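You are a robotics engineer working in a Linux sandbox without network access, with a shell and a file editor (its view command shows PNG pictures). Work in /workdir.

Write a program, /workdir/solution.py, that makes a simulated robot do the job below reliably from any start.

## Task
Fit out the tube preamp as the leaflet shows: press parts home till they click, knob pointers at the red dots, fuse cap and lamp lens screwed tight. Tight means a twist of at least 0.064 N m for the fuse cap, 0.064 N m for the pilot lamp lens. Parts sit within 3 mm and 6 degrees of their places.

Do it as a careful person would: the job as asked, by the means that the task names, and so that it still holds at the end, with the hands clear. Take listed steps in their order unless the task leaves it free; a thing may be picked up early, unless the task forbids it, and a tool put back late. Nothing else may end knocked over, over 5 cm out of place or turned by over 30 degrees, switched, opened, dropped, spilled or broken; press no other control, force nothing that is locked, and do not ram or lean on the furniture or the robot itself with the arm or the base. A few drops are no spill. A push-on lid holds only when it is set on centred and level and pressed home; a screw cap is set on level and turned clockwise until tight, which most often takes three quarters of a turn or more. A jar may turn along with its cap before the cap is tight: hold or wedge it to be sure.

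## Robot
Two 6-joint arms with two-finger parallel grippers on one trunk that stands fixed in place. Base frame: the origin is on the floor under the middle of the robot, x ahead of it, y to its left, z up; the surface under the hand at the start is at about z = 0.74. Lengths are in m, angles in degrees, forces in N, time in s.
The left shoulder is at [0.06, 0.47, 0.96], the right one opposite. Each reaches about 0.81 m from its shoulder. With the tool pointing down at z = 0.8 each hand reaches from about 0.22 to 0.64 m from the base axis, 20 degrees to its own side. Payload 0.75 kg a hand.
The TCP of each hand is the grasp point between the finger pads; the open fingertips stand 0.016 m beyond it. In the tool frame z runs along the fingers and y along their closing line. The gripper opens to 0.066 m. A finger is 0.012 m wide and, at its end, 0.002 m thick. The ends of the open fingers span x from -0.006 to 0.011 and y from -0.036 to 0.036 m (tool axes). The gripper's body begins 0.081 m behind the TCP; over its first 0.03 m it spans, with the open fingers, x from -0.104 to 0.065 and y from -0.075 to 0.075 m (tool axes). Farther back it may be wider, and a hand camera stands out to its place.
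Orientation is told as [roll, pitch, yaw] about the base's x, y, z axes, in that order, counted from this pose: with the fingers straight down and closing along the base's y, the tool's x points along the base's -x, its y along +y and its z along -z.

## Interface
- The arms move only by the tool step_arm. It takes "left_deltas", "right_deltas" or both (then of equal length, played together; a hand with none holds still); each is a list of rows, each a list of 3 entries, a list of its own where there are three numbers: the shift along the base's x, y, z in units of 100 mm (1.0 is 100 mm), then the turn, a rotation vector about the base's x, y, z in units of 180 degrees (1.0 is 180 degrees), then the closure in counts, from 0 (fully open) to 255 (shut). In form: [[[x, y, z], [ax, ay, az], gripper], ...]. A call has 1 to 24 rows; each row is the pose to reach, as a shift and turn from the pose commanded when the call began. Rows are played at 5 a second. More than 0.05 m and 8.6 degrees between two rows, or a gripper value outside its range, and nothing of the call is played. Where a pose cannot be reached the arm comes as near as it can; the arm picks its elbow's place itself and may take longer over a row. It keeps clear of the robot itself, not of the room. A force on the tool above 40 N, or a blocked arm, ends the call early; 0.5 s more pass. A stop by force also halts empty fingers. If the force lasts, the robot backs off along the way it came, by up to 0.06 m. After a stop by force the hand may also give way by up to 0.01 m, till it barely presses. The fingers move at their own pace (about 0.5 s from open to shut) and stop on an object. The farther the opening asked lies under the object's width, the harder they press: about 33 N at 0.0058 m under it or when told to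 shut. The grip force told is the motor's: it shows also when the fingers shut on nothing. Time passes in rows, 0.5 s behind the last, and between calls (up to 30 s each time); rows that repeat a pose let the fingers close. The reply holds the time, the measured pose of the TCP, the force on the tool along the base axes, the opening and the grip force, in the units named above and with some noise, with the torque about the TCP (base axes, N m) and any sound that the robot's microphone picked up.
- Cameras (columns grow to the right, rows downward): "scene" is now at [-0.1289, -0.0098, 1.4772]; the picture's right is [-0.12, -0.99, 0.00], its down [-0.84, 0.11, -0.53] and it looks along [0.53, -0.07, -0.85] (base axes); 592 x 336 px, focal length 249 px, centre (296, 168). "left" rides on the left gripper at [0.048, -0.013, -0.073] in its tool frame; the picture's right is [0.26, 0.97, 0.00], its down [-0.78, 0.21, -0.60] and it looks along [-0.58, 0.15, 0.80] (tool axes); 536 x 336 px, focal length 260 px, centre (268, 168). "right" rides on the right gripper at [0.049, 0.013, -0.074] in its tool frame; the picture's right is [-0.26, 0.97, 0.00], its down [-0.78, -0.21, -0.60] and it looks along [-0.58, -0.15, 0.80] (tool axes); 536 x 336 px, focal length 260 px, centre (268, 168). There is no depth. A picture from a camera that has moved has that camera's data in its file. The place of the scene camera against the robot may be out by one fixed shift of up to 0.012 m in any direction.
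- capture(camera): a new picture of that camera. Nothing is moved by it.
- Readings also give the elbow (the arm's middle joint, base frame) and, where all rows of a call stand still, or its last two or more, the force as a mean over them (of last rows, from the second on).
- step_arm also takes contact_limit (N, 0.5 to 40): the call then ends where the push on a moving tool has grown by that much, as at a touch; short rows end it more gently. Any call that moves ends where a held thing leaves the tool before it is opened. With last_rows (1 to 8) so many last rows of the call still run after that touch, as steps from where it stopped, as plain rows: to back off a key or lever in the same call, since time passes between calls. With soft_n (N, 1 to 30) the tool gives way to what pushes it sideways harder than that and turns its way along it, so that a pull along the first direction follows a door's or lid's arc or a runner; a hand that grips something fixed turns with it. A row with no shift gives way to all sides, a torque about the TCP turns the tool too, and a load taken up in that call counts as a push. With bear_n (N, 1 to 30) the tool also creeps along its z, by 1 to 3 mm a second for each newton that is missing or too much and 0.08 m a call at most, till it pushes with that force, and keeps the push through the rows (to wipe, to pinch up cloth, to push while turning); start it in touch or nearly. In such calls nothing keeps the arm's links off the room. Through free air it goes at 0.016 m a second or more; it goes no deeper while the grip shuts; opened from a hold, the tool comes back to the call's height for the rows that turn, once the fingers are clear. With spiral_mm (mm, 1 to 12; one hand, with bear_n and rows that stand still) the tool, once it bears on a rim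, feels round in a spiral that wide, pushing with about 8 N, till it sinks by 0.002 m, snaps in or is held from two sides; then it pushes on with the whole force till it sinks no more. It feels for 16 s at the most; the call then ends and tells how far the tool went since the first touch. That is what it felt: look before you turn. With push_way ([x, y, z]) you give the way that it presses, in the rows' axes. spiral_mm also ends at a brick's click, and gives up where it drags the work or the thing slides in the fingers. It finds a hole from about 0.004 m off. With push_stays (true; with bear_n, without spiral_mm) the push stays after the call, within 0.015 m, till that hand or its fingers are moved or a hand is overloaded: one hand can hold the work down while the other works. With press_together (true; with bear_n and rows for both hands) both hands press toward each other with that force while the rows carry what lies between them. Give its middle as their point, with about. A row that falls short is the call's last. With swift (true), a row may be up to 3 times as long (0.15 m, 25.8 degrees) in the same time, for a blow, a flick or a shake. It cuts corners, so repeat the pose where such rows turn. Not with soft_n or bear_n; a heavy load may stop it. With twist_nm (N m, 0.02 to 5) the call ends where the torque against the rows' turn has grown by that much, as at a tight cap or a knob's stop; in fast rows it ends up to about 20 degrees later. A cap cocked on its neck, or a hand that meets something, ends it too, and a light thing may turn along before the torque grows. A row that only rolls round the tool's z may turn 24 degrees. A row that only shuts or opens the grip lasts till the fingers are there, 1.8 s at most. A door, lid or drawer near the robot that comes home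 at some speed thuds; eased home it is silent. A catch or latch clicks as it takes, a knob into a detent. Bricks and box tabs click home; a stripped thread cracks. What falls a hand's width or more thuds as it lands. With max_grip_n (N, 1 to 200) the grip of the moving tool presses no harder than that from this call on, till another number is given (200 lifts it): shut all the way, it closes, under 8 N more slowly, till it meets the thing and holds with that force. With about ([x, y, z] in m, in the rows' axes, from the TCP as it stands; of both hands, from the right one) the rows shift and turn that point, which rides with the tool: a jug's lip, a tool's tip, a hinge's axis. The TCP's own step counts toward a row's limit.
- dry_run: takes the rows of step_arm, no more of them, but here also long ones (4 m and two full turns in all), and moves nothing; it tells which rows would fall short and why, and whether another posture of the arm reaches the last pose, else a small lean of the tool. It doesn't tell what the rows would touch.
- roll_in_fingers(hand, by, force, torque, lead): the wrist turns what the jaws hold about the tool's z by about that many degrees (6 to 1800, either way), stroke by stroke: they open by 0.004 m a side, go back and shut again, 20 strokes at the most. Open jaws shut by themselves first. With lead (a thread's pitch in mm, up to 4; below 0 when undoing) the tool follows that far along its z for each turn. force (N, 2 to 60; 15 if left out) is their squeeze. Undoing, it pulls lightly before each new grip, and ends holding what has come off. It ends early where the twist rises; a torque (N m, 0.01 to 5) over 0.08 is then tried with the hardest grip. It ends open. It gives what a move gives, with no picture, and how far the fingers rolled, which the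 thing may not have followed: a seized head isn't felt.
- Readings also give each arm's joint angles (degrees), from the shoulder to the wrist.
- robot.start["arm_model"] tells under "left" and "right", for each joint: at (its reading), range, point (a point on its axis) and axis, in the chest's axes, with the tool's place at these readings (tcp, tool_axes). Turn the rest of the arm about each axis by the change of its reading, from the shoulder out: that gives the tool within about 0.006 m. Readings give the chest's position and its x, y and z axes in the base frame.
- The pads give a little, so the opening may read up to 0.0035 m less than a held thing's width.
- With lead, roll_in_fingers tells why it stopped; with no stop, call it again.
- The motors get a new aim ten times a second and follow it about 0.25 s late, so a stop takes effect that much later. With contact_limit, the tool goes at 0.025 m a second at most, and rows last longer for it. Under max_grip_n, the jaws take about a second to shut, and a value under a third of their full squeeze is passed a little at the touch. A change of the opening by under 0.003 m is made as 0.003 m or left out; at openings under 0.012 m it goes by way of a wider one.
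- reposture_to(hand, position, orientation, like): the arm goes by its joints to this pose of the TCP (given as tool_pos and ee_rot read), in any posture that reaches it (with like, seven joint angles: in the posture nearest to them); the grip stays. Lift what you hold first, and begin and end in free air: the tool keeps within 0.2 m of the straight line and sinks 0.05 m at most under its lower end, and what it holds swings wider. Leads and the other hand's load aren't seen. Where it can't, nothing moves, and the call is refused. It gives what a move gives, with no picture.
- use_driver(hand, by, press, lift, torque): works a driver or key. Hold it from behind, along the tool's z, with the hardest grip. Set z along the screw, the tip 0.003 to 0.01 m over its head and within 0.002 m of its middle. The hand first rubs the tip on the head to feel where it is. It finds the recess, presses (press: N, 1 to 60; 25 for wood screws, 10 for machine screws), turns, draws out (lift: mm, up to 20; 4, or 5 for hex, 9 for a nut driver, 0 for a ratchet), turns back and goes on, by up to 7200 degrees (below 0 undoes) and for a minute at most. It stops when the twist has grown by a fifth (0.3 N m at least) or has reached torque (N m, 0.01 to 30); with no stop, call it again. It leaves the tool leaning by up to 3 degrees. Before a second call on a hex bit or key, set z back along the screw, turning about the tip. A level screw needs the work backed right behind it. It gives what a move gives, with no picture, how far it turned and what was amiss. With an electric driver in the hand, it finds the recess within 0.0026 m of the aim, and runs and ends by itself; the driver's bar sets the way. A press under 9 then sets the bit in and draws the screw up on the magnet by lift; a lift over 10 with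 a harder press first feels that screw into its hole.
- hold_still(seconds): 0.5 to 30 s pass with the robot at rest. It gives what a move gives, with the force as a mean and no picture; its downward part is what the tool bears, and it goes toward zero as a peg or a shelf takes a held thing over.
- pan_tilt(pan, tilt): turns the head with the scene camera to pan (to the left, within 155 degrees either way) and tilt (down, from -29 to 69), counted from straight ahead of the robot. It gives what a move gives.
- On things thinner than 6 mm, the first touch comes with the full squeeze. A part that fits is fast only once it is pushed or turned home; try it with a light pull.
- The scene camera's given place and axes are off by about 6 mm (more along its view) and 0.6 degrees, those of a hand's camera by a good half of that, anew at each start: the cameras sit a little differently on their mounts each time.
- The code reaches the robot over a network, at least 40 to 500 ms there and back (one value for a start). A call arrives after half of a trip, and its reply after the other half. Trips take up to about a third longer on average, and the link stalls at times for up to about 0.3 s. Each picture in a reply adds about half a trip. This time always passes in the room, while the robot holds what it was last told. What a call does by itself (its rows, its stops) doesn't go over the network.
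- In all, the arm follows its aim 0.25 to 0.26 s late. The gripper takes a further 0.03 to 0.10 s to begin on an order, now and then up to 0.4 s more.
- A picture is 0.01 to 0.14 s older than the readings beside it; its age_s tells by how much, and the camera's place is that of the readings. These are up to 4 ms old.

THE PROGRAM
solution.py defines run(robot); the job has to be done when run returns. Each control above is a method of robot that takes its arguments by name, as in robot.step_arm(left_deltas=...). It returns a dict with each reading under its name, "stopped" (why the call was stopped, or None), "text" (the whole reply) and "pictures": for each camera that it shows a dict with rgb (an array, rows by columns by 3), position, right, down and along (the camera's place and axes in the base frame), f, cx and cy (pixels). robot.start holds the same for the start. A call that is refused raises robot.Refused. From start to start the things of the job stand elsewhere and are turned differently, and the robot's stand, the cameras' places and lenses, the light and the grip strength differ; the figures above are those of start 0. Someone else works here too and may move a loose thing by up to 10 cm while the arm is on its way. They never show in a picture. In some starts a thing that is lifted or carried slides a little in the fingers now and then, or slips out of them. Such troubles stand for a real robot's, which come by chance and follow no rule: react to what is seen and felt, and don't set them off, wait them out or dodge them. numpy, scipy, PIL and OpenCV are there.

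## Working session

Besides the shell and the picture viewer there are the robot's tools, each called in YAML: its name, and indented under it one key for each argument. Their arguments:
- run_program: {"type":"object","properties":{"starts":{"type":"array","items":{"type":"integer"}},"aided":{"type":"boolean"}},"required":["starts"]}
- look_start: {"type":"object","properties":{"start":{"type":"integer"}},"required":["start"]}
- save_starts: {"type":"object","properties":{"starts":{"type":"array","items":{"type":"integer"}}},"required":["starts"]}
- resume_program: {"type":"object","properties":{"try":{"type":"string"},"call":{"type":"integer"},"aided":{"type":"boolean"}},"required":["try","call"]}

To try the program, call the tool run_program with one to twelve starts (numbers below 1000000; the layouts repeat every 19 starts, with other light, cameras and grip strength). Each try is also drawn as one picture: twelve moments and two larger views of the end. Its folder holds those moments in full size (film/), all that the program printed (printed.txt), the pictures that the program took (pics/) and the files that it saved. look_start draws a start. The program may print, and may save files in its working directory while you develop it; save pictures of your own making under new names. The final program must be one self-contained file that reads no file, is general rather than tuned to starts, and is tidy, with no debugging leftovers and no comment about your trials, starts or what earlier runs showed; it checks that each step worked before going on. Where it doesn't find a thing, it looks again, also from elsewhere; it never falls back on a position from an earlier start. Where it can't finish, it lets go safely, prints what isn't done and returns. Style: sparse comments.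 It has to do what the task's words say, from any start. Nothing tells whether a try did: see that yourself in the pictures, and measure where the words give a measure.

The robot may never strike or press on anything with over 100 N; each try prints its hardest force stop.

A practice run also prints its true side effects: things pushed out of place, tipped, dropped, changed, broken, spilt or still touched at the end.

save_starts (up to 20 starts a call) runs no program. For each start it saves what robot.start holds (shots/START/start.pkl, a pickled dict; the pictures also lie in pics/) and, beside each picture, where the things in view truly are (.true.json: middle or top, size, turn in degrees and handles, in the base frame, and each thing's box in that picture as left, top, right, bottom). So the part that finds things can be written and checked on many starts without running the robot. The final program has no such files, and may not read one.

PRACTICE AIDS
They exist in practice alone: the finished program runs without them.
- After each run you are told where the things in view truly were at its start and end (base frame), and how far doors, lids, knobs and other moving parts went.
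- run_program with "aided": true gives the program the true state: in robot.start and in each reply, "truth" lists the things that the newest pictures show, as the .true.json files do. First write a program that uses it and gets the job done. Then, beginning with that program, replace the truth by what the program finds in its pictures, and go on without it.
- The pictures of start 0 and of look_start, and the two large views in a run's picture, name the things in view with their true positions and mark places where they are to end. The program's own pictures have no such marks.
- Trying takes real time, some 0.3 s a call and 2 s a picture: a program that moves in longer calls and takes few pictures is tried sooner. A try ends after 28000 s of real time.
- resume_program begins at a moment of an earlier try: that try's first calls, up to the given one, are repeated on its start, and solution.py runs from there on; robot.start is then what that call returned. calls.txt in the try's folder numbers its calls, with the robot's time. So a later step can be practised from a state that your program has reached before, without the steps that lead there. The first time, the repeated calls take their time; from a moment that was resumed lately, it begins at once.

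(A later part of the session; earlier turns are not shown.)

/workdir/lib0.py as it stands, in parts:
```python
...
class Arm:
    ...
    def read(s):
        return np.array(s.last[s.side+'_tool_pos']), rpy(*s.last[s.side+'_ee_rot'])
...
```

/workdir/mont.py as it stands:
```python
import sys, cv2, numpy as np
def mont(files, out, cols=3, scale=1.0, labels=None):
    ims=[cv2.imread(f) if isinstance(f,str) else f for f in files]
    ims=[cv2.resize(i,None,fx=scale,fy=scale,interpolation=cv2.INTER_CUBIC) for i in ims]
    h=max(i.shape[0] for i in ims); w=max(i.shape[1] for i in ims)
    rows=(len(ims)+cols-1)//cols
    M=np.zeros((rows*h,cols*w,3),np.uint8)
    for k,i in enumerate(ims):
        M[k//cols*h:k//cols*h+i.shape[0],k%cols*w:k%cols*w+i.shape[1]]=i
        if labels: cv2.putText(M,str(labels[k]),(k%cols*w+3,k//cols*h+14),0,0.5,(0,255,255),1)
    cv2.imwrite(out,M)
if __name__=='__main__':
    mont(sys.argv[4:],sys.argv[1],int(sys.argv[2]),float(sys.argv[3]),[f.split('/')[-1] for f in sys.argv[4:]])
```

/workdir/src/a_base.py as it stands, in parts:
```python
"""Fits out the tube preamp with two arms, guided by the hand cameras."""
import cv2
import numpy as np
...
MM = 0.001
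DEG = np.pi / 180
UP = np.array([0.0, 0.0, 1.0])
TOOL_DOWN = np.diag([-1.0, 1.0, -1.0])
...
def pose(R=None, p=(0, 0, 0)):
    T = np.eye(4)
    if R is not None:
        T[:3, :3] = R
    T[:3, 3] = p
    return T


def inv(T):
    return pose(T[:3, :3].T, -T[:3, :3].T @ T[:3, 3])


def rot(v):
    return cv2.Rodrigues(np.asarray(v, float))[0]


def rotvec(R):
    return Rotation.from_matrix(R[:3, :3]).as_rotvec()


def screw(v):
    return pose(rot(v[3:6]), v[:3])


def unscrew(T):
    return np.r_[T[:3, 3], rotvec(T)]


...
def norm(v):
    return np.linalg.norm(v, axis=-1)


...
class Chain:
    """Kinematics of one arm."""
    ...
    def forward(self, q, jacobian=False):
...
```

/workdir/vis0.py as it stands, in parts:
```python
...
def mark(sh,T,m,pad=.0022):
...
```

View /workdir/start0/pics/000_scene.png

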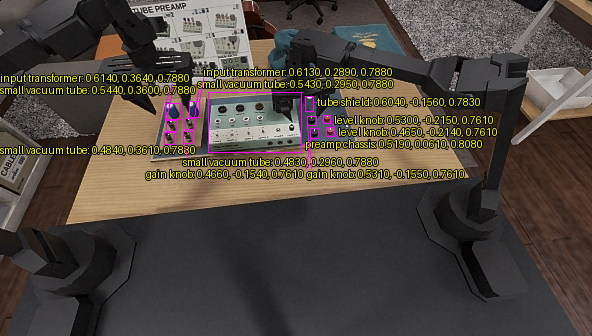

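```bash
cd /workdir; ls runs/004_start2 runs/004_start2/pics | head -80; cat shots/2/pics/*scene*.true.json | head -c 5000; python3 -c "
import pickle
s=pickle.load(open('shots/2/start.pkl','rb'));print(s['text']);print(s['arm_model'])"
```

```text
runs/004_start2:
calls.txt
film
film.png
log.pkl
pics
printed.txt
solution.py

runs/004_start2/pics:
000_left.json
000_left.png
000_right.json
000_right.png
000_scene.json
000_scene.png
004_left.json
004_left.png
006_left.json
006_left.png
008_left.json
008_left.png
010_left.json
010_left.png
013_left.json
013_left.png
015_left.json
015_left.png
017_left.json
017_left.png
021_left.json
021_left.png
023_left.json
023_left.png
026_left.json
026_left.png
028_left.json
028_left.png
032_right.json
032_right.png
034_right.json
034_right.png
036_right.json
036_right.png
039_right.json
039_right.png
041_right.json
041_right.png
043_right.json
043_right.png
047_right.json
047_right.png
049_right.json
049_right.png
051_right.json
051_right.png
054_right.json
054_right.png
056_right.json
056_right.png
058_right.json
058_right.png
{"time_s": 0.0, "things": [{"name": "preamp chassis", "centre": [0.529, 0.05, 0.808], "size": [0.32, 0.19, 0.112], "yaw": -90.0, "tilt": 0, "foot_top_z": [0.752, 0.864], "box": [240, 164, 329, 210]}, {"name": "small vacuum tube", "centre": [0.489, 0.35, 0.788], "size": [0.021, 0.021, 0.058], "yaw": -90.0, "tilt": 0, "foot_top_z": [0.759, 0.817], "box": [202, 187, 210, 198]}, {"name": "tube shield", "centre": [0.679, -0.165, 0.783], "size": [0.026, 0.025, 0.063], "yaw": -90.0, "tilt": 0, "foot_top_z": [0.752, 0.815]}, {"name": "small vacuum tube", "centre": [0.489, 0.285, 0.788], "size": [0.021, 0.021, 0.058], "yaw": -90.0, "tilt": 0, "foot_top_z": [0.759, 0.817], "box": [219, 188, 226, 199]}, {"name": "tube shield",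 "centre": [0.679, -0.225, 0.783], "size": [0.026, 0.025, 0.063], "yaw": -90.0, "tilt": 0, "foot_top_z": [0.752, 0.815], "box": [347, 158, 353, 169]}, {"name": "small vacuum tube", "centre": [0.549, 0.35, 0.788], "size": [0.021, 0.021, 0.058], "yaw": -90.0, "tilt": 0, "foot_top_z": [0.759, 0.817], "box": [206, 176, 213, 186]}, {"name": "tube shield", "centre": [0.617, -0.165, 0.783], "size": [0.026, 0.025, 0.063], "yaw": -90.0, "tilt": 0, "foot_top_z": [0.752, 0.815]}, {"name": "small vacuum tube", "centre": [0.549, 0.285, 0.788], "size": [0.021, 0.021, 0.058], "yaw": -90.0, "tilt": 0, "foot_top_z": [0.759, 0.817], "box": [223, 176, 229, 186]}, {"name": "tube shield", "centre": [0.617, -0.225, 0.783], "size": [0.026, 0.025, 0.063], "yaw": -90.0, "tilt": 0, "foot_top_z": [0.752, 0.815], "box": [347, 164, 356, 179]}, {"name": "input transformer", "centre": [0.619, 0.355, 0.788], "size": [0.036, 0.036, 0.059], "yaw": -90.0, "tilt": 0, "foot_top_z": [0.759, 0.818], "box": [207, 161, 218, 175]}, {"name": "input transformer", "centre": [0.619, 0.28, 0.788], "size": [0.036, 0.036, 0.059], "yaw": -90.0, "tilt": 0, "foot_top_z": [0.759, 0.818], "box": [225, 161, 236, 176]}, {"name": "large rectifier tube", "centre": [0.682, 0.318, 0.8], "size": [0.032, 0.032, 0.082], "yaw": -90.0, "tilt": 0, "foot_top_z": [0.759, 0.84], "box": [220, 149, 229, 165]}, {"name": "gain knob", "centre": [0.544, -0.165, 0.761], "size": [0.032, 0.032, 0.019], "yaw": -90.0, "tilt": 0, "foot_top_z": [0.752, 0.771], "box": [335, 183, 343, 192]}, {"name": "level knob", "centre": [0.544, -0.225, 0.761], "size": [0.028, 0.028, 0.019], "yaw": -90.0, "tilt": 0, "foot_top_z": [0.752, 0.771], "box": [350, 184, 357, 192]}, {"name": "gain knob", "centre": [0.479, -0.165, 0.761], "size": [0.032, 0.032, 0.019], "yaw":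 -90.0, "tilt": 0, "foot_top_z": [0.752, 0.771], "box": [336, 196, 345, 205]}, {"name": "level knob", "centre": [0.479, -0.225, 0.761], "size": [0.028, 0.028, 0.019], "yaw": -90.0, "tilt": 0, "foot_top_z": [0.752, 0.771], "box": [352, 196, 360, 205]}]}time_s: 0.0
left_tool_pos: [0.458, 0.332, 1.0175]
left_ee_rot: [0.2, 0.8, -0.2]
left_contact_force: [0.8, -0.2, 0.1]
left_torque: [0.03, 0.04, -0.01]
left_width: 0.066
left_grasp_force: 0.0
left_joint angles: [19.1, 12.9, 0.0, 81.3, 0.1, 86.7, 18.9]
left_elbow: [0.178, 0.429, 1.2388]
right_tool_pos: [0.3482, -0.0521, 0.9892]
right_ee_rot: [-0.8, 0.6, 0.2]
right_contact_force: [-1.0, -1.0, 0.0]
right_torque: [0.0, 0.0, 0.02]
right_width: 0.066
right_grasp_force: 0.0
right_joint angles: [55.4, 32.5, 0.0, 56.1, 0.0, 92.5, 55.1]
right_elbow: [0.18, -0.2958, 1.1811]
chest position: [0.0001, 0.0001, 0.9599]
chest axes: [[1.0, -0.0002, 0.0], [0.0002, 1.0, 0.0], [0.0, 0.0, 1.0]]
head pan, tilt: [0.4, 43.6]
{'left': {'at': [19.07, 12.87, 0.01, 81.34, 0.07, 86.67, 18.87], 'range': [[-175.0, 175.0], [-104.0, 70.0], [0.0, 0.0], [2.0, 178.0], [-175.0, 175.0], [-105.0, 126.0], [-175.0, 175.0]], 'point': [[0.06, 0.47, -0.0481], [0.06, 0.47, 0.0], [0.06, 0.47, 0.0], [0.178, 0.4292, 0.2792], [0.3666, 0.364, 0.2645], [0.4608, 0.3315, 0.2572], [0.4592, 0.3319, 0.1524]], 'axis': [[0.0, 0.0, -1.0], [0.3267, 0.9451, 0.0], [0.0, 0.0, 0.0], [0.3267, 0.9451, 0.0], [-0.9426, 0.3258, 0.0734], [0.3266, 0.9452, -0.0013], [0.015, -0.0038, 0.9999]], 'slides': [False, False, False, False, False, False, False], 'tcp': [0.4579, 0.3322, 0.0574], 'tool_axes': [[-0.9999, 0.0026, 0.0142], [0.0026, 1.0, 0.0038], [-0.0142, 0.0038, -0.9999]]}, 'right': {'at': [55.38, 32.45, 0.0, 56.1, 0.04, 92.47, 55.14], 'range': [[-175.0, 175.0], [-104.0, 70.0], [0.0, 0.0], [2.0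, 178.0], [-175.0, 175.0], [-105.0, 126.0], [-175.0, 175.0]], 'point': [[0.06, -0.47, -0.048], [0.06, -0.47, 0.0], [0.06, -0.47, 0.0], [0.18, -0.2962, 0.2212], [0.2936, -0.1316, 0.2263], [0.3504, -0.0494, 0.2288], [0.3493, -0.0509, 0.1241]], 'axis': [[0.0, 0.0, 1.0], [-0.8229, 0.5682, 0.0], [0.0, 0.0, 0.0], [-0.8229, 0.5682, 0.0], [0.568, 0.8227, 0.0253], [-0.8229, 0.5681, 0.0007], [-0.0107, -0.0142, -0.9998]], 'slides': [False, False, False, False, False, False, False], 'tcp': [0.3484, -0.0522, 0.0291], 'tool_axes': [[-0.9999, -0.0033, 0.0099], [-0.0034, 0.9999, -0.0142], [-0.0099, -0.0142, -0.9999]]}}
```

```bash
cd /workdir; P=runs/004_start2/pics; python3 mont.py v/a.png 2 1.7 $P/004_left.png $P/010_left.png $P/021_left.png $P/026_left.png; python3 mont.py v/b.png 2 1.7 $P/032_right.png $P/036_right.png $P/047_right.png $P/054_right.png
```

```text
(no output)
```

View /workdir/v/a.png

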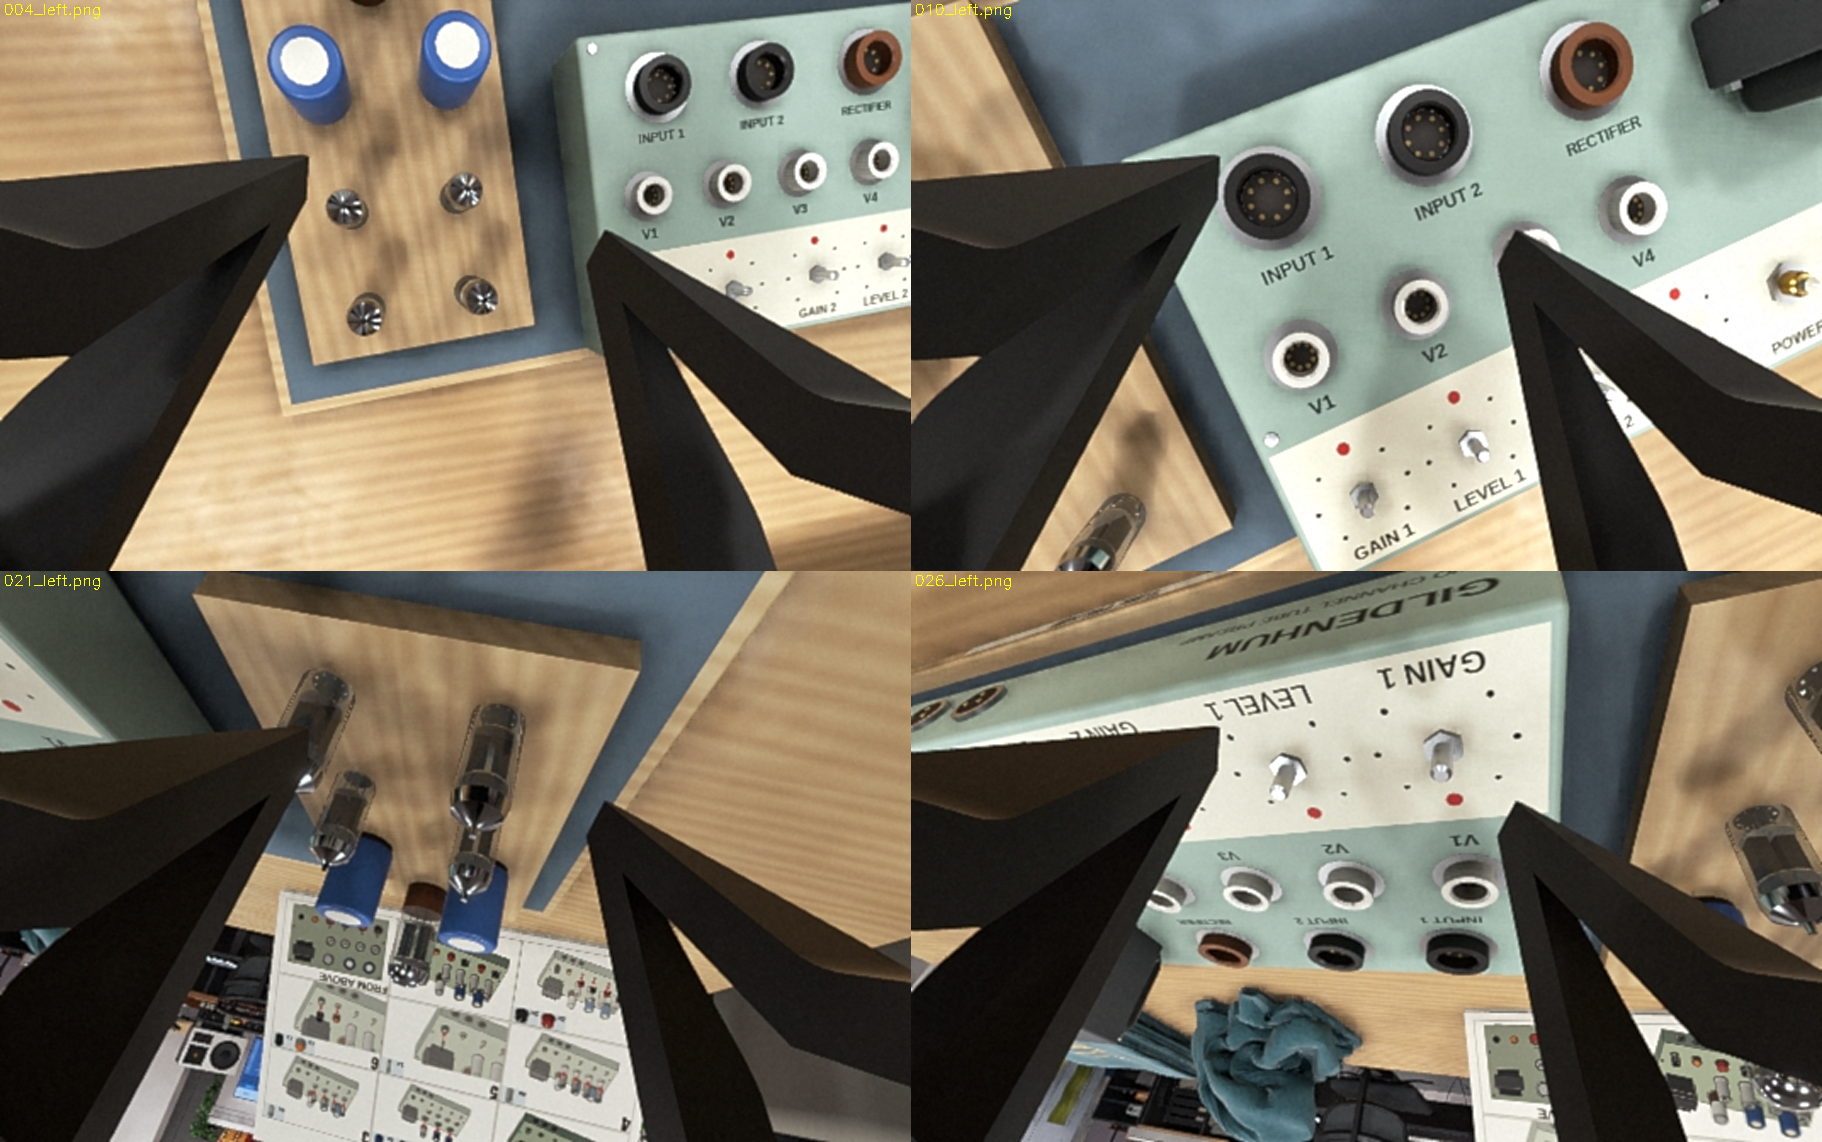

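View /workdir/v/b.png

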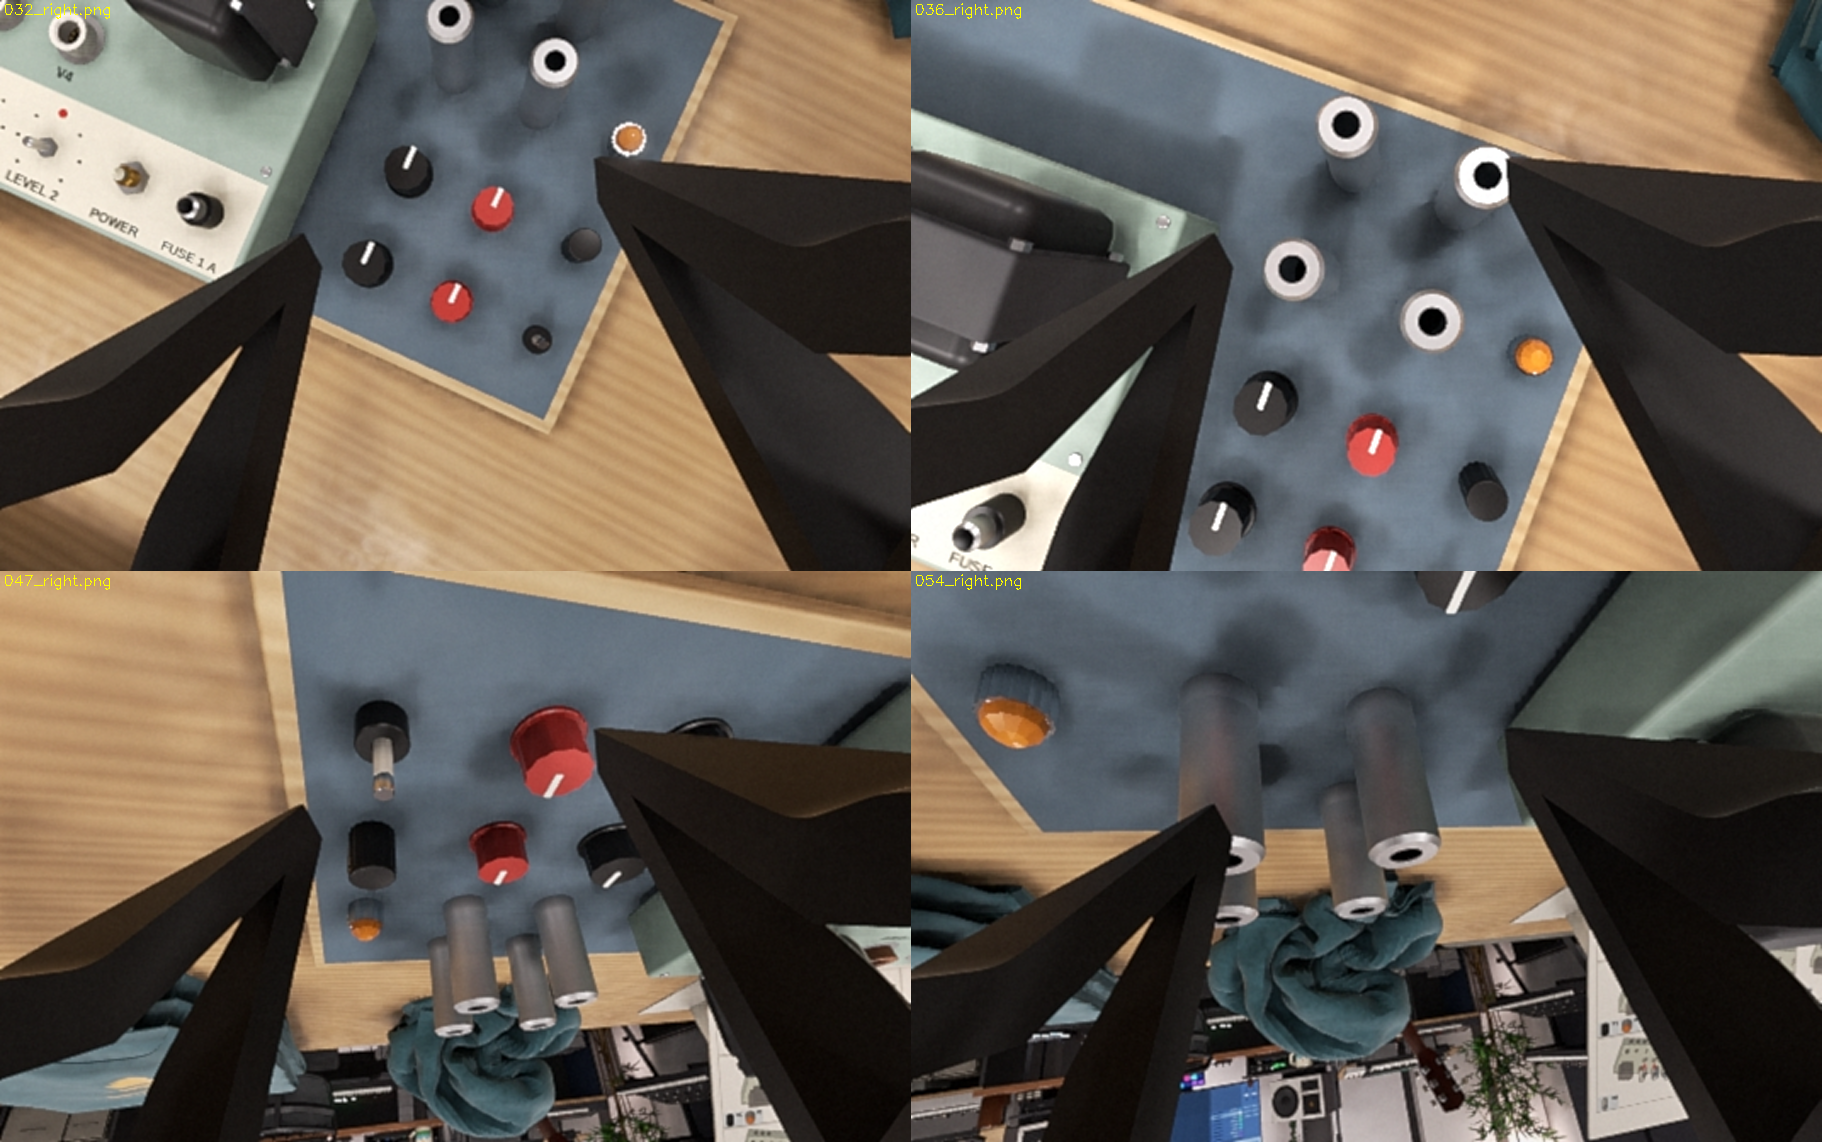

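```bash
cd /workdir; cat sh2.py; cat > t.py <<'E'
import pickle,numpy as np,sys
sys.path.insert(0,'src')
from a_base import *
np.set_printoptions(linewidth=200,formatter={'float':lambda x:'%6.2f'%x})
L=pickle.load(open('runs/007_start7/log.pkl','rb'))
K=Chain(pickle.load(open('shots/7/start.pkl','rb')),'left')
q0=L[0][1]
for tag,qc,q,qj,F,t in L[10:]:
    print('%4s'%tag,np.degrees(qc-q0),np.degrees(q-q0),np.degrees(q-qc),(K.forward(q)-K.forward(qc))[:3,3]*1000)
E
python3 t.py; head -c 1500 runs/007_start7/calls.txt
```

```text
exec(open('src/a_base.py').read())
import pickle,sys
np.set_printoptions(precision=2,suppress=True,linewidth=200,formatter={'float':lambda x:'%6.2f'%x})
L=pickle.load(open(sys.argv[1],'rb')); print(np.degrees(L[0][1]))
for tag,qc,q,qj,w,t in L:
    print('%5s'%tag,'qj-qc',np.degrees(q-qc),w,t)
hold [  0.00   0.00   0.00   0.00   0.00   0.00] [  0.06   0.61   0.53   0.14   0.16  -0.30] [  0.06   0.61   0.53   0.14   0.16  -0.30] [ -3.20   1.30 -10.30]
hold [  0.00   0.00   0.00   0.00   0.00   0.00] [  0.06   0.63   0.51   0.14   0.16  -0.31] [  0.06   0.63   0.51   0.14   0.16  -0.31] [ -3.10   1.30 -10.40]
  d2 [  0.00   0.11   0.20   0.00  -0.31  -0.00] [  0.05   0.61   0.56   0.15  -0.07  -0.32] [  0.05   0.50   0.36   0.15   0.24  -0.32] [ -2.70   1.00  -8.10]
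  d2 [  0.00   0.22   0.40   0.00  -0.62  -0.00] [  0.08   0.71   0.50   0.13  -0.22  -0.28] [  0.08   0.50   0.10   0.13   0.40  -0.28] [ -2.40   0.40  -6.60]
  d2 [  0.00   0.33   0.60   0.00  -0.93  -0.00] [  0.06   0.66   0.90   0.15  -0.66  -0.32] [  0.06   0.34   0.30   0.15   0.26  -0.32] [ -2.50   0.80  -6.00]
  d2 [  0.00   0.44   0.79   0.00  -1.23  -0.00] [  0.07   0.73   1.13   0.14  -1.06  -0.30] [  0.07   0.29   0.34   0.14   0.17  -0.30] [ -2.50   0.60  -5.60]
 d2h [  0.00   0.56   0.98   0.00  -1.54  -0.00] [  0.05   0.79   1.37   0.16  -1.36  -0.33] [  0.05   0.24   0.39   0.16   0.17  -0.33] [ -2.50   0.90  -5.40]
 d2h [  0.00   0.67   1.17   0.00  -1.84  -0.00] [  0.05   0.94   1.58   0.16  -1.73  -0.33] [  0.05   0.27   0.42   0.16   0.12  -0.33] [ -2.50   0.90  -5.80]
 d2h [  0.00   0.79   1.35   0.00  -2.14  -0.00] [  0.05   0.98   1.79   0.16  -1.97  -0.33] [  0.05   0.19   0.44   0.15   0.17  -0.33] [ -2.70   1.00  -5.20]
 d2h [  0.00   0.92   1.53   0.00  -2.45  -0.00] [  0.06   1.21   1.85   0.15  -2.16  -0.32] [  0.06   0.29   0.32   0.15   0.29  -0.32] [ -2.70   0.90  -5.70]
  U1 [ -0.00  -0.50  -1.07  -0.00   1.57   0.00] [  0.05   1.43  -0.25   0.08   1.52  -0.19] [  0.05   1.94   0.82   0.08  -0.05  -0.19] [ -4.20   2.50 -25.90]
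  D1 [  0.00   0.92   1.53   0.00  -2.45  -0.00] [  0.06   1.23   1.69   0.15  -2.02  -0.31] [  0.06   0.31   0.16   0.15   0.42  -0.31] [ -2.50   0.70  -5.10]
  U1 [ -0.00  -0.50  -1.07  -0.00   1.57   0.00] [  0.04   1.43   0.14   0.09   1.23  -0.20] [  0.04   1.93   1.21   0.09  -0.34  -0.20] [ -4.80   3.10 -28.00]
  D1 [  0.00   0.92   1.53   0.00  -2.45  -0.00] [ -0.01   1.35   1.61   0.33  -2.16  -0.50] [ -0.01   0.43   0.08   0.33   0.29  -0.50] [ -1.80   0.50  -5.60]
  Us [ -0.00  -0.50  -1.07  -0.00   1.57   0.00] [  0.04   1.48  -0.29   0.09   1.52  -0.21] [  0.04   1.98   0.77   0.09  -0.06  -0.21] [ -4.00   2.50 -26.10]
  Ds [  0.00   0.92   1.53   0.00  -2.45  -0.00] [  0.00   1.26   1.86   0.33  -2.22  -0.49] [  0.00   0.34   0.33   0.33   0.23  -0.49] [ -2.50   1.00  -6.20]
  Us [ -0.00  -0.50  -1.07  -0.00   1.57   0.00] [  0.01   1.40  -0.18   0.23   1.38  -0.32] [  0.01   1.90   0.89   0.23  -0.19  -0.32] [ -4.10   2.40 -25.80]
  Ds [  0.00   0.92   1.53   0.00  -2.45  -0.00] [ -0.03   1.24   1.73   0.34  -2.17  -0.53] [ -0.03   0.32   0.20   0.34   0.28  -0.53] [ -2.00   0.90  -5.20]
  Us [ -0.00  -0.50  -1.07  -0.00   1.57   0.00] [  0.00   1.36  -0.11   0.24   1.45  -0.33] [  0.00   1.87   0.96   0.24  -0.13  -0.33] [ -4.40   2.80 -26.00]
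  Ds [  0.00   0.92   1.53   0.00  -2.45  -0.00] [ -0.04   1.30   1.60   0.35  -2.00  -0.55] [ -0.04   0.38   0.08   0.35   0.44  -0.55] [ -1.90   1.00  -5.30]
  j3 [  0.00   0.92   1.53   0.30  -2.45  -0.00] [ -0.03   1.35   1.72   0.31  -2.37  -0.06] [ -0.03   0.44   0.19   0.00   0.08  -0.06] [ -1.02   1.18  -6.00]
  j3 [  0.00   0.92   1.53   0.60  -2.45  -0.00] [ -0.03   1.33   1.94   0.18  -2.47   0.20] [ -0.03   0.42   0.41  -0.42  -0.03   0.20] [ -0.84   2.46  -7.11]
  j3 [  0.00   0.92   1.53   0.90  -2.45  -0.00] [ -0.02   1.32   1.93   0.82  -2.35   0.03] [ -0.02   0.41   0.40  -0.08   0.09   0.03] [ -1.67   1.94  -7.12]
  j3 [  0.00   0.92   1.53   1.20  -2.45  -0.00] [ -0.02   1.33   1.93   0.82  -2.37   0.03] [ -0.02   0.41   0.41  -0.38   0.08   0.03] [ -1.19   2.52  -7.23]
  j3 [  0.00   0.92   1.53   1.50  -2.45  -0.00] [ -0.01   1.41   1.86   1.39  -2.29   0.00] [ -0.01   0.50   0.33  -0.11   0.16   0.00] [ -1.71   1.90  -7.75]
  j3 [  0.00   0.92   1.53   0.90  -2.45  -0.00] [ -0.02   1.37   1.96   0.90  -2.44   0.07] [ -0.02   0.46   0.43  -0.00   0.01   0.07] [ -1.77   1.74  -7.72]
  j3 [  0.00   0.92   1.53   0.30  -2.45  -0.00] [  0.02   1.39   1.96   0.30  -2.45   0.34] [  0.02   0.48   0.43   0.00  -0.01   0.34] [ -2.02   1.38  -7.90]
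  j3 [  0.00   0.92   1.53   0.00  -2.45  -0.00] [ -0.02   1.46   1.84   0.23  -2.30  -0.09] [ -0.02   0.54   0.31   0.23   0.14  -0.09] [ -2.10   1.30  -8.10]
  j3 [  0.00   0.92   1.53  -0.30  -2.45  -0.00] [ -0.02   1.46   1.84  -0.14  -2.30  -0.10] [ -0.02   0.55   0.31   0.16   0.14  -0.10] [ -1.98   1.42  -8.10]
  j4 [  0.00   0.92   1.53   0.00  -2.15  -0.00] [  0.01   1.50   1.84  -0.14  -1.74   0.11] [  0.01   0.58   0.31  -0.15   0.40   0.11] [ -2.39   2.31  -8.91]
  j4 [  0.00   0.92   1.53   0.00  -1.85  -0.00] [ -0.02   1.47   1.98   0.01  -2.05  -0.02] [ -0.02   0.55   0.46   0.01  -0.21  -0.02] [ -1.47   1.42  -8.53]
  j4 [  0.00   0.92   1.53   0.00  -1.55  -0.00] [  0.02   1.45   2.03  -0.15  -1.68   0.12] [  0.02   0.54   0.50  -0.15  -0.13   0.12] [ -1.76   1.72  -8.75]
  j4 [  0.00   0.92   1.53   0.00  -1.25  -0.00] [ -0.02   1.47   2.02  -0.13  -1.39   0.07] [ -0.02   0.55   0.49  -0.13  -0.15   0.07] [ -1.54   1.93  -8.87]
  j4 [  0.00   0.92   1.53   0.00  -0.95  -0.00] [ -0.00   1.47   2.02  -0.14  -1.08   0.09] [ -0.00   0.55   0.49  -0.14  -0.14   0.09] [ -1.62   1.83  -8.81]
  j4 [  0.00   0.92   1.53   0.00  -1.55  -0.00] [ -0.02   1.50   1.99  -0.20  -1.08   0.03] [ -0.02   0.58   0.46  -0.20   0.46   0.03] [ -2.76   3.22  -9.85]
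  j4 [  0.00   0.92   1.53   0.00  -2.15  -0.00] [ -0.02   1.49   2.00  -0.21  -1.69   0.04] [ -0.02   0.57   0.47  -0.21   0.45   0.04] [ -2.79   3.21  -9.91]
  j4 [  0.00   0.92   1.53   0.00  -2.45  -0.00] [ -0.00   1.56   1.87  -0.21  -1.93   0.05] [ -0.00   0.64   0.34  -0.21   0.52   0.05] [ -2.60   2.90  -9.90]
  j4 [  0.00   0.92   1.53   0.00  -2.75  -0.00] [  0.01   1.52   1.99  -0.22  -2.41   0.07] [  0.01   0.60   0.46  -0.22   0.34   0.07] [ -2.61   2.79  -9.99]
1 2.6 s reposture_to
2 3.8 s step_arm
3 4.7 s step_arm
4 5.5 s step_arm
5 6.3 s step_arm
6 7.5 s step_arm
7 8.8 s step_arm
8 10.0 s step_arm
9 11.2 s step_arm
10 12.8 s hold_still
11 14.4 s hold_still
12 16.1 s hold_still
13 16.9 s step_arm
14 17.7 s step_arm
15 18.5 s step_arm
16 19.3 s step_arm
17 20.5 s step_arm
18 21.8 s step_arm
19 23.0 s step_arm
20 24.2 s step_arm
21 25.0 s step_arm
22 25.9 s step_arm
23 26.7 s step_arm
24 27.5 s step_arm
25 30.7 s step_arm
26 34.0 s step_arm
27 37.2 s step_arm
28 40.4 s step_arm
29 43.6 s step_arm
30 46.9 s step_arm
31 47.7 s step_arm
32 48.5 s step_arm
33 49.3 s step_arm
34 50.1 s step_arm
35 50.9 s step_arm
36 51.7 s step_arm
37 52.5 s step_arm
38 53.4 s step_arm
39 54.2 s step_arm
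40 55.1 s step_arm
41 55.9 s step_arm
42 56.7 s step_arm
43 57.6 s step_arm
44 58.4 s step_arm
45 59.2 s step_arm
46 60.0 s step_arm
47 60.8 s step_arm
48 61.6 s step_arm
```

```bash
cd /workdir; cat > src/b_see.py <<'E'


# ---------------------------------------------------------------- pictures

class Shot:
    """A picture with the pose of its camera in the frame of the chassis."""

    def __init__(self, picture, camera):
        self.rgb = np.asarray(picture['rgb'], np.float32)
        self.focal = picture['f']
        self.centre = np.array([picture['cx'], picture['cy']]) - 0.5
        self.size = np.array(self.rgb.shape[1::-1])
        self.camera = camera
        self.free = np.ones(self.rgb.shape[:2], np.float32)
        self.blurs = {}

    def project(self, X, camera=None):
        camera = self.camera if camera is None else camera
        Y = (X - camera[:3, 3]) @ camera[:3, :3]
        return Y[..., :2] / np.maximum(Y[..., 2:], MM) * self.focal + self.centre

    def ground(self, uv, z=0.0):
        rays = np.c_[(uv - self.centre) / self.focal, np.ones(len(uv))] @ self.camera[:3, :3].T
        return self.camera[:3, 3] + rays * (z - self.camera[2, 3]) / np.minimum(rays[:, 2:], -1e-3)

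    def blurred(self, sigma):
        if sigma not in self.blurs:
            self.blurs[sigma] = cv2.GaussianBlur(self.rgb, (0, 0), sigma)
        return self.blurs[sigma]

    def sample(self, uv, image=None, how=cv2.INTER_CUBIC):
        image = self.rgb if image is None else image
        flat = uv.reshape(-1, 2).astype(np.float32)
        grid = np.resize(flat, (len(flat) // 256 + 1, 256, 2))
        values = cv2.remap(image, grid, None, how, borderMode=cv2.BORDER_REPLICATE)
        return values.reshape(-1, *image.shape[2:])[:len(flat)].reshape(uv.shape[:-1] + image.shape[2:])

    def shows(self, uv, margin=1.0):
        inside = ((uv > margin) & (uv < self.size - 1 - margin)).all(-1)
        return inside & (self.sample(uv, self.free, cv2.INTER_NEAREST) > 0)


def camera_pose(picture):
    axes = np.c_[picture['right'], picture['down'], picture['along']]
    return pose(Rotation.from_matrix(axes).as_matrix(), picture['position'])


# The chassis frame has its origin in the middle of the top plate, x away from the robot.
# Printed marks as x, y and half sizes: four red dots, the dial ticks, then the words.
SHAFTS = (128, 78, 20, -30)
MARKS = MM * np.array(
    [(-40.5, y, 2.8, 2.8) for y in SHAFTS]
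    + [(-62 + 20 * np.cos(a * DEG), y + 20 * np.sin(a * DEG), 1.1, 1.1)
       for y in SHAFTS for a in (45, 90, 135, -45, -90, -135)]
    + [(35.29, 116.87, 2.7, 14), (35.29, 51.98, 2.7, 14), (35.35, -21.41, 2.5, 17.1),
       (-19.86, 128.59, 2.9, 4.9), (-19.84, 78.42, 2.9, 4.9), (-19.67, 28.13, 2.9, 4.9),
       (-19.82, -21.88, 2.9, 4.9), (-85.42, 129.05, 2.9, 13.2), (-85.62, 79.77, 2.9, 16.4),
       (-85.35, 20.88, 2.9, 13.1), (-85.6, -28.8, 2.9, 16.4), (-85.09, -83.21, 2.9, 14.7),
       (-85.52, -129.98, 2.9, 16.9)])
MARK_POINTS = np.c_[MARKS[:, :2], np.zeros(len(MARKS))]
DOTS = 28


def mark_centre(shot, camera, mark):
    """Where the ink of a printed mark is centred in the picture, if it stands free."""
    middle = np.r_[mark[:2], 0]
    pixel = norm(middle - camera[:3, 3]) / shot.focal
    pad, step = max(2.2 * MM, 2.5 * pixel), min(0.6 * pixel, 0.4 * MM)
    x, y = np.meshgrid(*[np.linspace(-h - pad, h + pad, int(2 * (h + pad) / step) + 1) for h in mark[2:]])
    X = np.stack([x, y, 0 * x], -1) + middle
    uv = shot.project(X, camera)
    if not shot.shows(uv).all():
        return None
    green = shot.sample(uv)[..., 1]
    border = np.ones(green.shape, bool)
    border[1:-1, 1:-1] = False
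    plane = np.stack([0 * x + 1, x, y], -1)
    paint = plane @ np.linalg.lstsq(plane[border], green[border], rcond=None)[0]
    if paint.min() < 50:
        return None
    ink = 1 - green / paint
    if ink.max() < 0.15 or np.abs(ink[border]).max() > 0.3 * ink.max() + 0.02:
        return None
    weight = np.maximum(ink - 0.15 * ink.max(), 0)
    return shot.project((X * weight[..., None]).sum((0, 1)) / weight.sum(), camera)


def fit_camera(shot, camera, X, uv, doubt):
    """Camera pose that brings X onto uv, and its information matrix."""
    spread = np.repeat(doubt, 3)

    def misfit(v):
        return np.r_[(shot.project(X, shot.camera @ screw(v)) - uv).ravel() / 0.25, v / spread]

    fit = least_squares(misfit, unscrew(inv(shot.camera) @ camera), loss='soft_l1',
                        x_scale=[MM] * 3 + [0.01] * 3, max_nfev=30)
    return shot.camera @ screw(fit.x), fit.jac.T @ fit.jac


def match_marks(shot, camera, doubt):
    """Number of marks that agree with the refined camera pose, that pose, its information."""
    for _ in range(2):
        centres = [mark_centre(shot, camera, mark) for mark in MARKS]
        seen = [k for k, centre in enumerate(centres) if centre is not None]
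        if len(seen) < 3:
            return 0, camera, None
        uv = np.array([centres[k] for k in seen])
        camera, information = fit_camera(shot, camera, MARK_POINTS[seen], uv, doubt)
    return int((norm(shot.project(MARK_POINTS[seen], camera) - uv) < 0.7).sum()), camera, information


def find_marks(shot):
    """As match_marks, for a camera whose pose is known only roughly."""
    doubt = (0.02, 0.15)
    green = shot.rgb[..., 1]
    paint = cv2.morphologyEx(green, cv2.MORPH_CLOSE, np.ones((21, 21), np.uint8))
    inked = (green < 0.78 * paint) & (paint > 110)
    count, labels, stats, uv = cv2.connectedComponentsWithStats(inked.astype(np.uint8))
    r, g, b = (np.bincount(labels.ravel(), shot.rgb[..., k].ravel(), count) for k in range(3))
    small = stats[:, 2:4].max(1) < 22
    uv, red = uv[small], ((r > 1.5 * g) & (r > 1.5 * b) & (stats[:, 4] > 4))[small]
    spots = shot.ground(uv)[:, :2] @ [1, 1j]
    dots = MARKS[:DOTS, :2] @ [1, 1j]
    unlike = (np.arange(DOTS) < 4)[:, None] != red
    guesses = []
    for i, j in permutations(np.nonzero(red & (abs(spots) < 0.35))[0], 2):
        for a, c in combinations(range(4), 2):
            k = (spots[i] - spots[j]) / (dots[a] - dots[c])
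            if 0.7 < abs(k) < 1.4 and abs(np.angle(k)) < 0.4:
                gaps = abs((spots[i] + k * (dots - dots[a]))[:, None] - spots) + unlike
                votes = np.maximum(0, 1 - (gaps.min(1) / (7 * MM)) ** 2).sum()
                guesses.append((votes, gaps.argmin(1), gaps.min(1) < 6 * MM))
    found = [(0, shot.camera, None)]
    for _, nearest, good in sorted(guesses, key=lambda guess: -guess[0])[:4]:
        camera = shot.camera
        for tolerance in (5, 3, 1.5):
            if good.sum() >= 5:
                camera, _ = fit_camera(shot, camera, MARK_POINTS[:DOTS][good], uv[nearest[good]], doubt)
                gaps = norm(shot.project(MARK_POINTS[:DOTS], camera)[:, None] - uv) + 99 * unlike
                nearest, good = gaps.argmin(1), gaps.min(1) < tolerance
        found.append(match_marks(shot, camera, doubt))
    return max(found, key=lambda match: match[0])


def find_chassis(picture, height):
    """Rough pose of the chassis in the base frame, from its mint top and cream panel."""
    shot, cell = Shot(picture, camera_pose(picture)), 4 * MM
    xs, ys = np.arange(0.15, 0.95, cell), np.arange(-0.55, 0.55, cell)
    x, y = np.meshgrid(xs, ys, indexing='ij')
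    r, g, b = np.moveaxis(shot.sample(shot.project(np.stack([x, y, 0 * x + height], -1))), -1, 0)
    plan = np.dstack([np.minimum(g, 1.25 * b) / 200, np.clip(4 * (g - r) / (g + 40), -0.6, 0.6)])
    x, y = np.meshgrid(np.arange(-35, 36) * cell, np.arange(-50, 51) * cell, indexing='ij')
    best = (0.0, None)
    for yaw in np.radians(np.arange(-30, 31, 2)):
        u, v = (x * np.cos(yaw) + y * np.sin(yaw)) / MM, (y * np.cos(yaw) - x * np.sin(yaw)) / MM
        model = np.zeros(u.shape + (2,), np.float32) + np.float32([0.45, 0.0])
        model[(abs(u) < 95) & (abs(v) < 160)] = 0.8, 0.45
        model[(abs(u + 61) < 30) & (abs(v) < 156)] = 1.1, -0.05
        model[(abs(u - 62) < 38) & (abs(v + 110) < 40)] = 0.25, 0.0
        _, score, _, (j, i) = cv2.minMaxLoc(cv2.matchTemplate(np.float32(plan), model, cv2.TM_CCOEFF_NORMED))
        if score > best[0]:
            best = (score, pose(rot(UP * yaw), (xs[i + 35], ys[j + 50], height)))
    return best
E
sed -i 's/^import cv2$/from itertools import combinations, permutations\n\nimport cv2/' src/a_base.py
cat > t.py <<'E'
import pickle,json,glob
exec(open('src/a_base.py').read()+open('src/b_see.py').read())
np.set_printoptions(precision=3,suppress=True,linewidth=200)
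for k in range(19):
    s=pickle.load(open(f'shots/{k}/start.pkl','rb'))
    t=json.load(open(glob.glob(f'shots/{k}/pics/*scene*.true.json')[0]))['things']
    t=[x for x in t if 'chassis' in x['name']]
    sc,T=find_chassis(s['pictures']['scene'],.802)
    print(k,s['head pan, tilt'],round(sc,2),T[:2,3],round(np.degrees(rotvec(T)[2])),t and (t[0]['centre'],t[0]['yaw']+90))
E
python3 t.py
```

```text
0 [-7.1, 57.7] 0.58 [0.518 0.062] -2 ([0.519, 0.061, 0.808], -1.0)
1 [14.5, 48.9] 0.62 [0.514 0.058] -2 ([0.525, 0.053, 0.808], 0.0)
2 [0.4, 43.6] 0.55 [0.534 0.05 ] -2 ([0.529, 0.05, 0.808], 0.0)
3 [22.5, 48.9] 0.59 [0.538 0.066] 2 ([0.539, 0.056, 0.808], 2.0)
4 [3.2, 37.3] 0.59 [0.542 0.058] 2 ([0.525, 0.057, 0.808], 3.0)
5 [3.1, 57.0] 0.6 [0.546 0.038] -2 ([0.529, 0.05, 0.808], 0.0)
6 [-7.2, 51.0] 0.58 [0.534 0.046] 0 ([0.529, 0.05, 0.808], 0.0)
7 [13.4, 45.6] 0.57 [0.538 0.058] -2 ([0.529, 0.05, 0.808], 0.0)
8 [-9.5, 45.5] 0.62 [0.53  0.018] -2 ([0.515, 0.029, 0.808], 0.0)
9 [-3.8, 55.2] 0.6 [0.53  0.038] -2 ([0.528, 0.061, 0.808], -2.0)
10 [-10.5, 59.8] 0.58 [0.55 0.07] -2 ([0.533, 0.064, 0.808], -2.0)
11 [5.5, 35.7] 0.59 [0.53  0.062] -2 ([0.529, 0.05, 0.808], 0.0)
12 [18.8, 41.7] 0.59 [0.526 0.058] -2 ([0.529, 0.06, 0.808], -2.0)
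13 [1.7, 53.4] 0.57 [0.534 0.046] 0 ([0.529, 0.05, 0.808], 0.0)
14 [-1.5, 55.0] 0.57 [0.53 0.03] -2 ([0.529, 0.05, 0.808], 0.0)
15 [3.0, 51.7] 0.58 [0.522 0.07 ] -2 ([0.523, 0.064, 0.808], -1.0)
16 [-2.5, 56.2] 0.59 [0.518 0.058] -2 ([0.529, 0.05, 0.808], 0.0)
17 [-3.4, 50.6] 0.59 [0.526 0.05 ] 2 ([0.52, 0.058, 0.808], 2.0)
18 [-11.3, 39.9] 0.61 [0.538 0.05 ] 2 ([0.539, 0.055, 0.808], 1.0)
```

```bash
cd /workdir; cat > t.py <<'E'
import pickle,json,glob
exec(open('src/a_base.py').read()+open('src/b_see.py').read())
from mont import mont
L=pickle.load(open('runs/005_start5/log.pkl','rb'))
print(len(L),[len(x) for x in L]); f=L[2]
print([type(x) for x in f[0]])
for x in f: print([ (y if isinstance(y,(str,int,float)) else type(y)) for y in x])
E
python3 t.py; grep -n "fing" exp1.py; ls runs/005_start5/pics | grep png | tail -40 | tr '\n' ' '
```

```text
3 [36, 122, 6]
[<class 'str'>, <class 'dict'>, <class 'dict'>, <class 'numpy.ndarray'>, <class 'numpy.ndarray'>]
['left', <class 'dict'>, <class 'dict'>, <class 'numpy.ndarray'>, <class 'numpy.ndarray'>]
['left', <class 'dict'>, <class 'dict'>, <class 'numpy.ndarray'>, <class 'numpy.ndarray'>]
['left', <class 'dict'>, <class 'dict'>, <class 'numpy.ndarray'>, <class 'numpy.ndarray'>]
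['right', <class 'dict'>, <class 'dict'>, <class 'numpy.ndarray'>, <class 'numpy.ndarray'>]
['right', <class 'dict'>, <class 'dict'>, <class 'numpy.ndarray'>, <class 'numpy.ndarray'>]
['right', <class 'dict'>, <class 'dict'>, <class 'numpy.ndarray'>, <class 'numpy.ndarray'>]
009_left.png 013_left.png 015_left.png 018_left.png 020_left.png 022_left.png 025_left.png 027_left.png 029_left.png 032_left.png 034_left.png 036_left.png 039_left.png 051_left.png 064_left.png 077_left.png 089_left.png 102_left.png 115_left.png 124_right.png 126_right.png 128_right.png 132_right.png 134_right.png 136_right.png 139_right.png 141_right.png 143_right.png 145_right.png 148_right.png 150_right.png 152_right.png 155_right.png 157_right.png 169_right.png 181_right.png 193_right.png 205_right.png 217_right.png 229_right.png 
```

```bash
cd /workdir; cat > t.py <<'E'
import pickle,json,glob
exec(open('src/a_base.py').read()+open('src/b_see.py').read())
from mont import mont
L=pickle.load(open('runs/005_start5/log.pkl','rb'))
ims=[]
for side,r,c,_,_ in L[2]:
    p=c['pictures'][side] if 'pictures' in c else c
    T=pose(Rotation.from_euler('xyz',r[side+'_ee_rot'],degrees=True).as_matrix()@TOOL_DOWN,r[side+'_tool_pos'])
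    sh=Shot(p,inv(T)@camera_pose(p)); w=r[side+'_width']; print(w,sh.focal,unscrew(sh.camera))
    im=np.ascontiguousarray((255*(sh.rgb/255)**.6)[...,::-1]).astype(np.uint8)
    for s in (-1,1):
        P=np.array([[x,s*(w/2+y),z] for x,y,z in [(-.006,0,.016),(.006,0,.016),(.006,.002,.016),(.013,0,-.02),(-.013,0,-.02),(.013,.02,-.02)]])
        uv=sh.project(P)
        for k,u in enumerate(uv): cv2.circle(im,tuple(int(round(a)) for a in u),2,[(0,0,255),(0,255,0),(255,255,0),(0,255,255),(255,0,255),(255,0,0)][k],-1)
    cv2.circle(im,tuple(int(round(a)) for a in sh.project(np.zeros(3))),3,(255,255,255),1)
    ims.append(im)
mont(ims,'v/a.png',3,1)
E
python3 t.py
```

```text
0.066 260.1 [ 0.04826153 -0.01201488 -0.07431788 -0.54387799 -0.41776213  1.26405305]
0.033 260.1 [ 0.04806136 -0.01224422 -0.07429505 -0.54510503 -0.4179945   1.26416298]
0.0 260.1 [ 0.04816101 -0.01244439 -0.07429505 -0.54562465 -0.41809811  1.26396514]
0.066 260.1 [ 0.04771445  0.01374238 -0.07409405 -0.44862964 -0.58062204  1.75839052]
0.033 260.1 [ 0.04791549  0.01374621 -0.07439333 -0.44976131 -0.58134161  1.75881353]
0.0 260.1 [ 0.04768498  0.01387426 -0.07425293 -0.44882714 -0.58166021  1.75821739]
```

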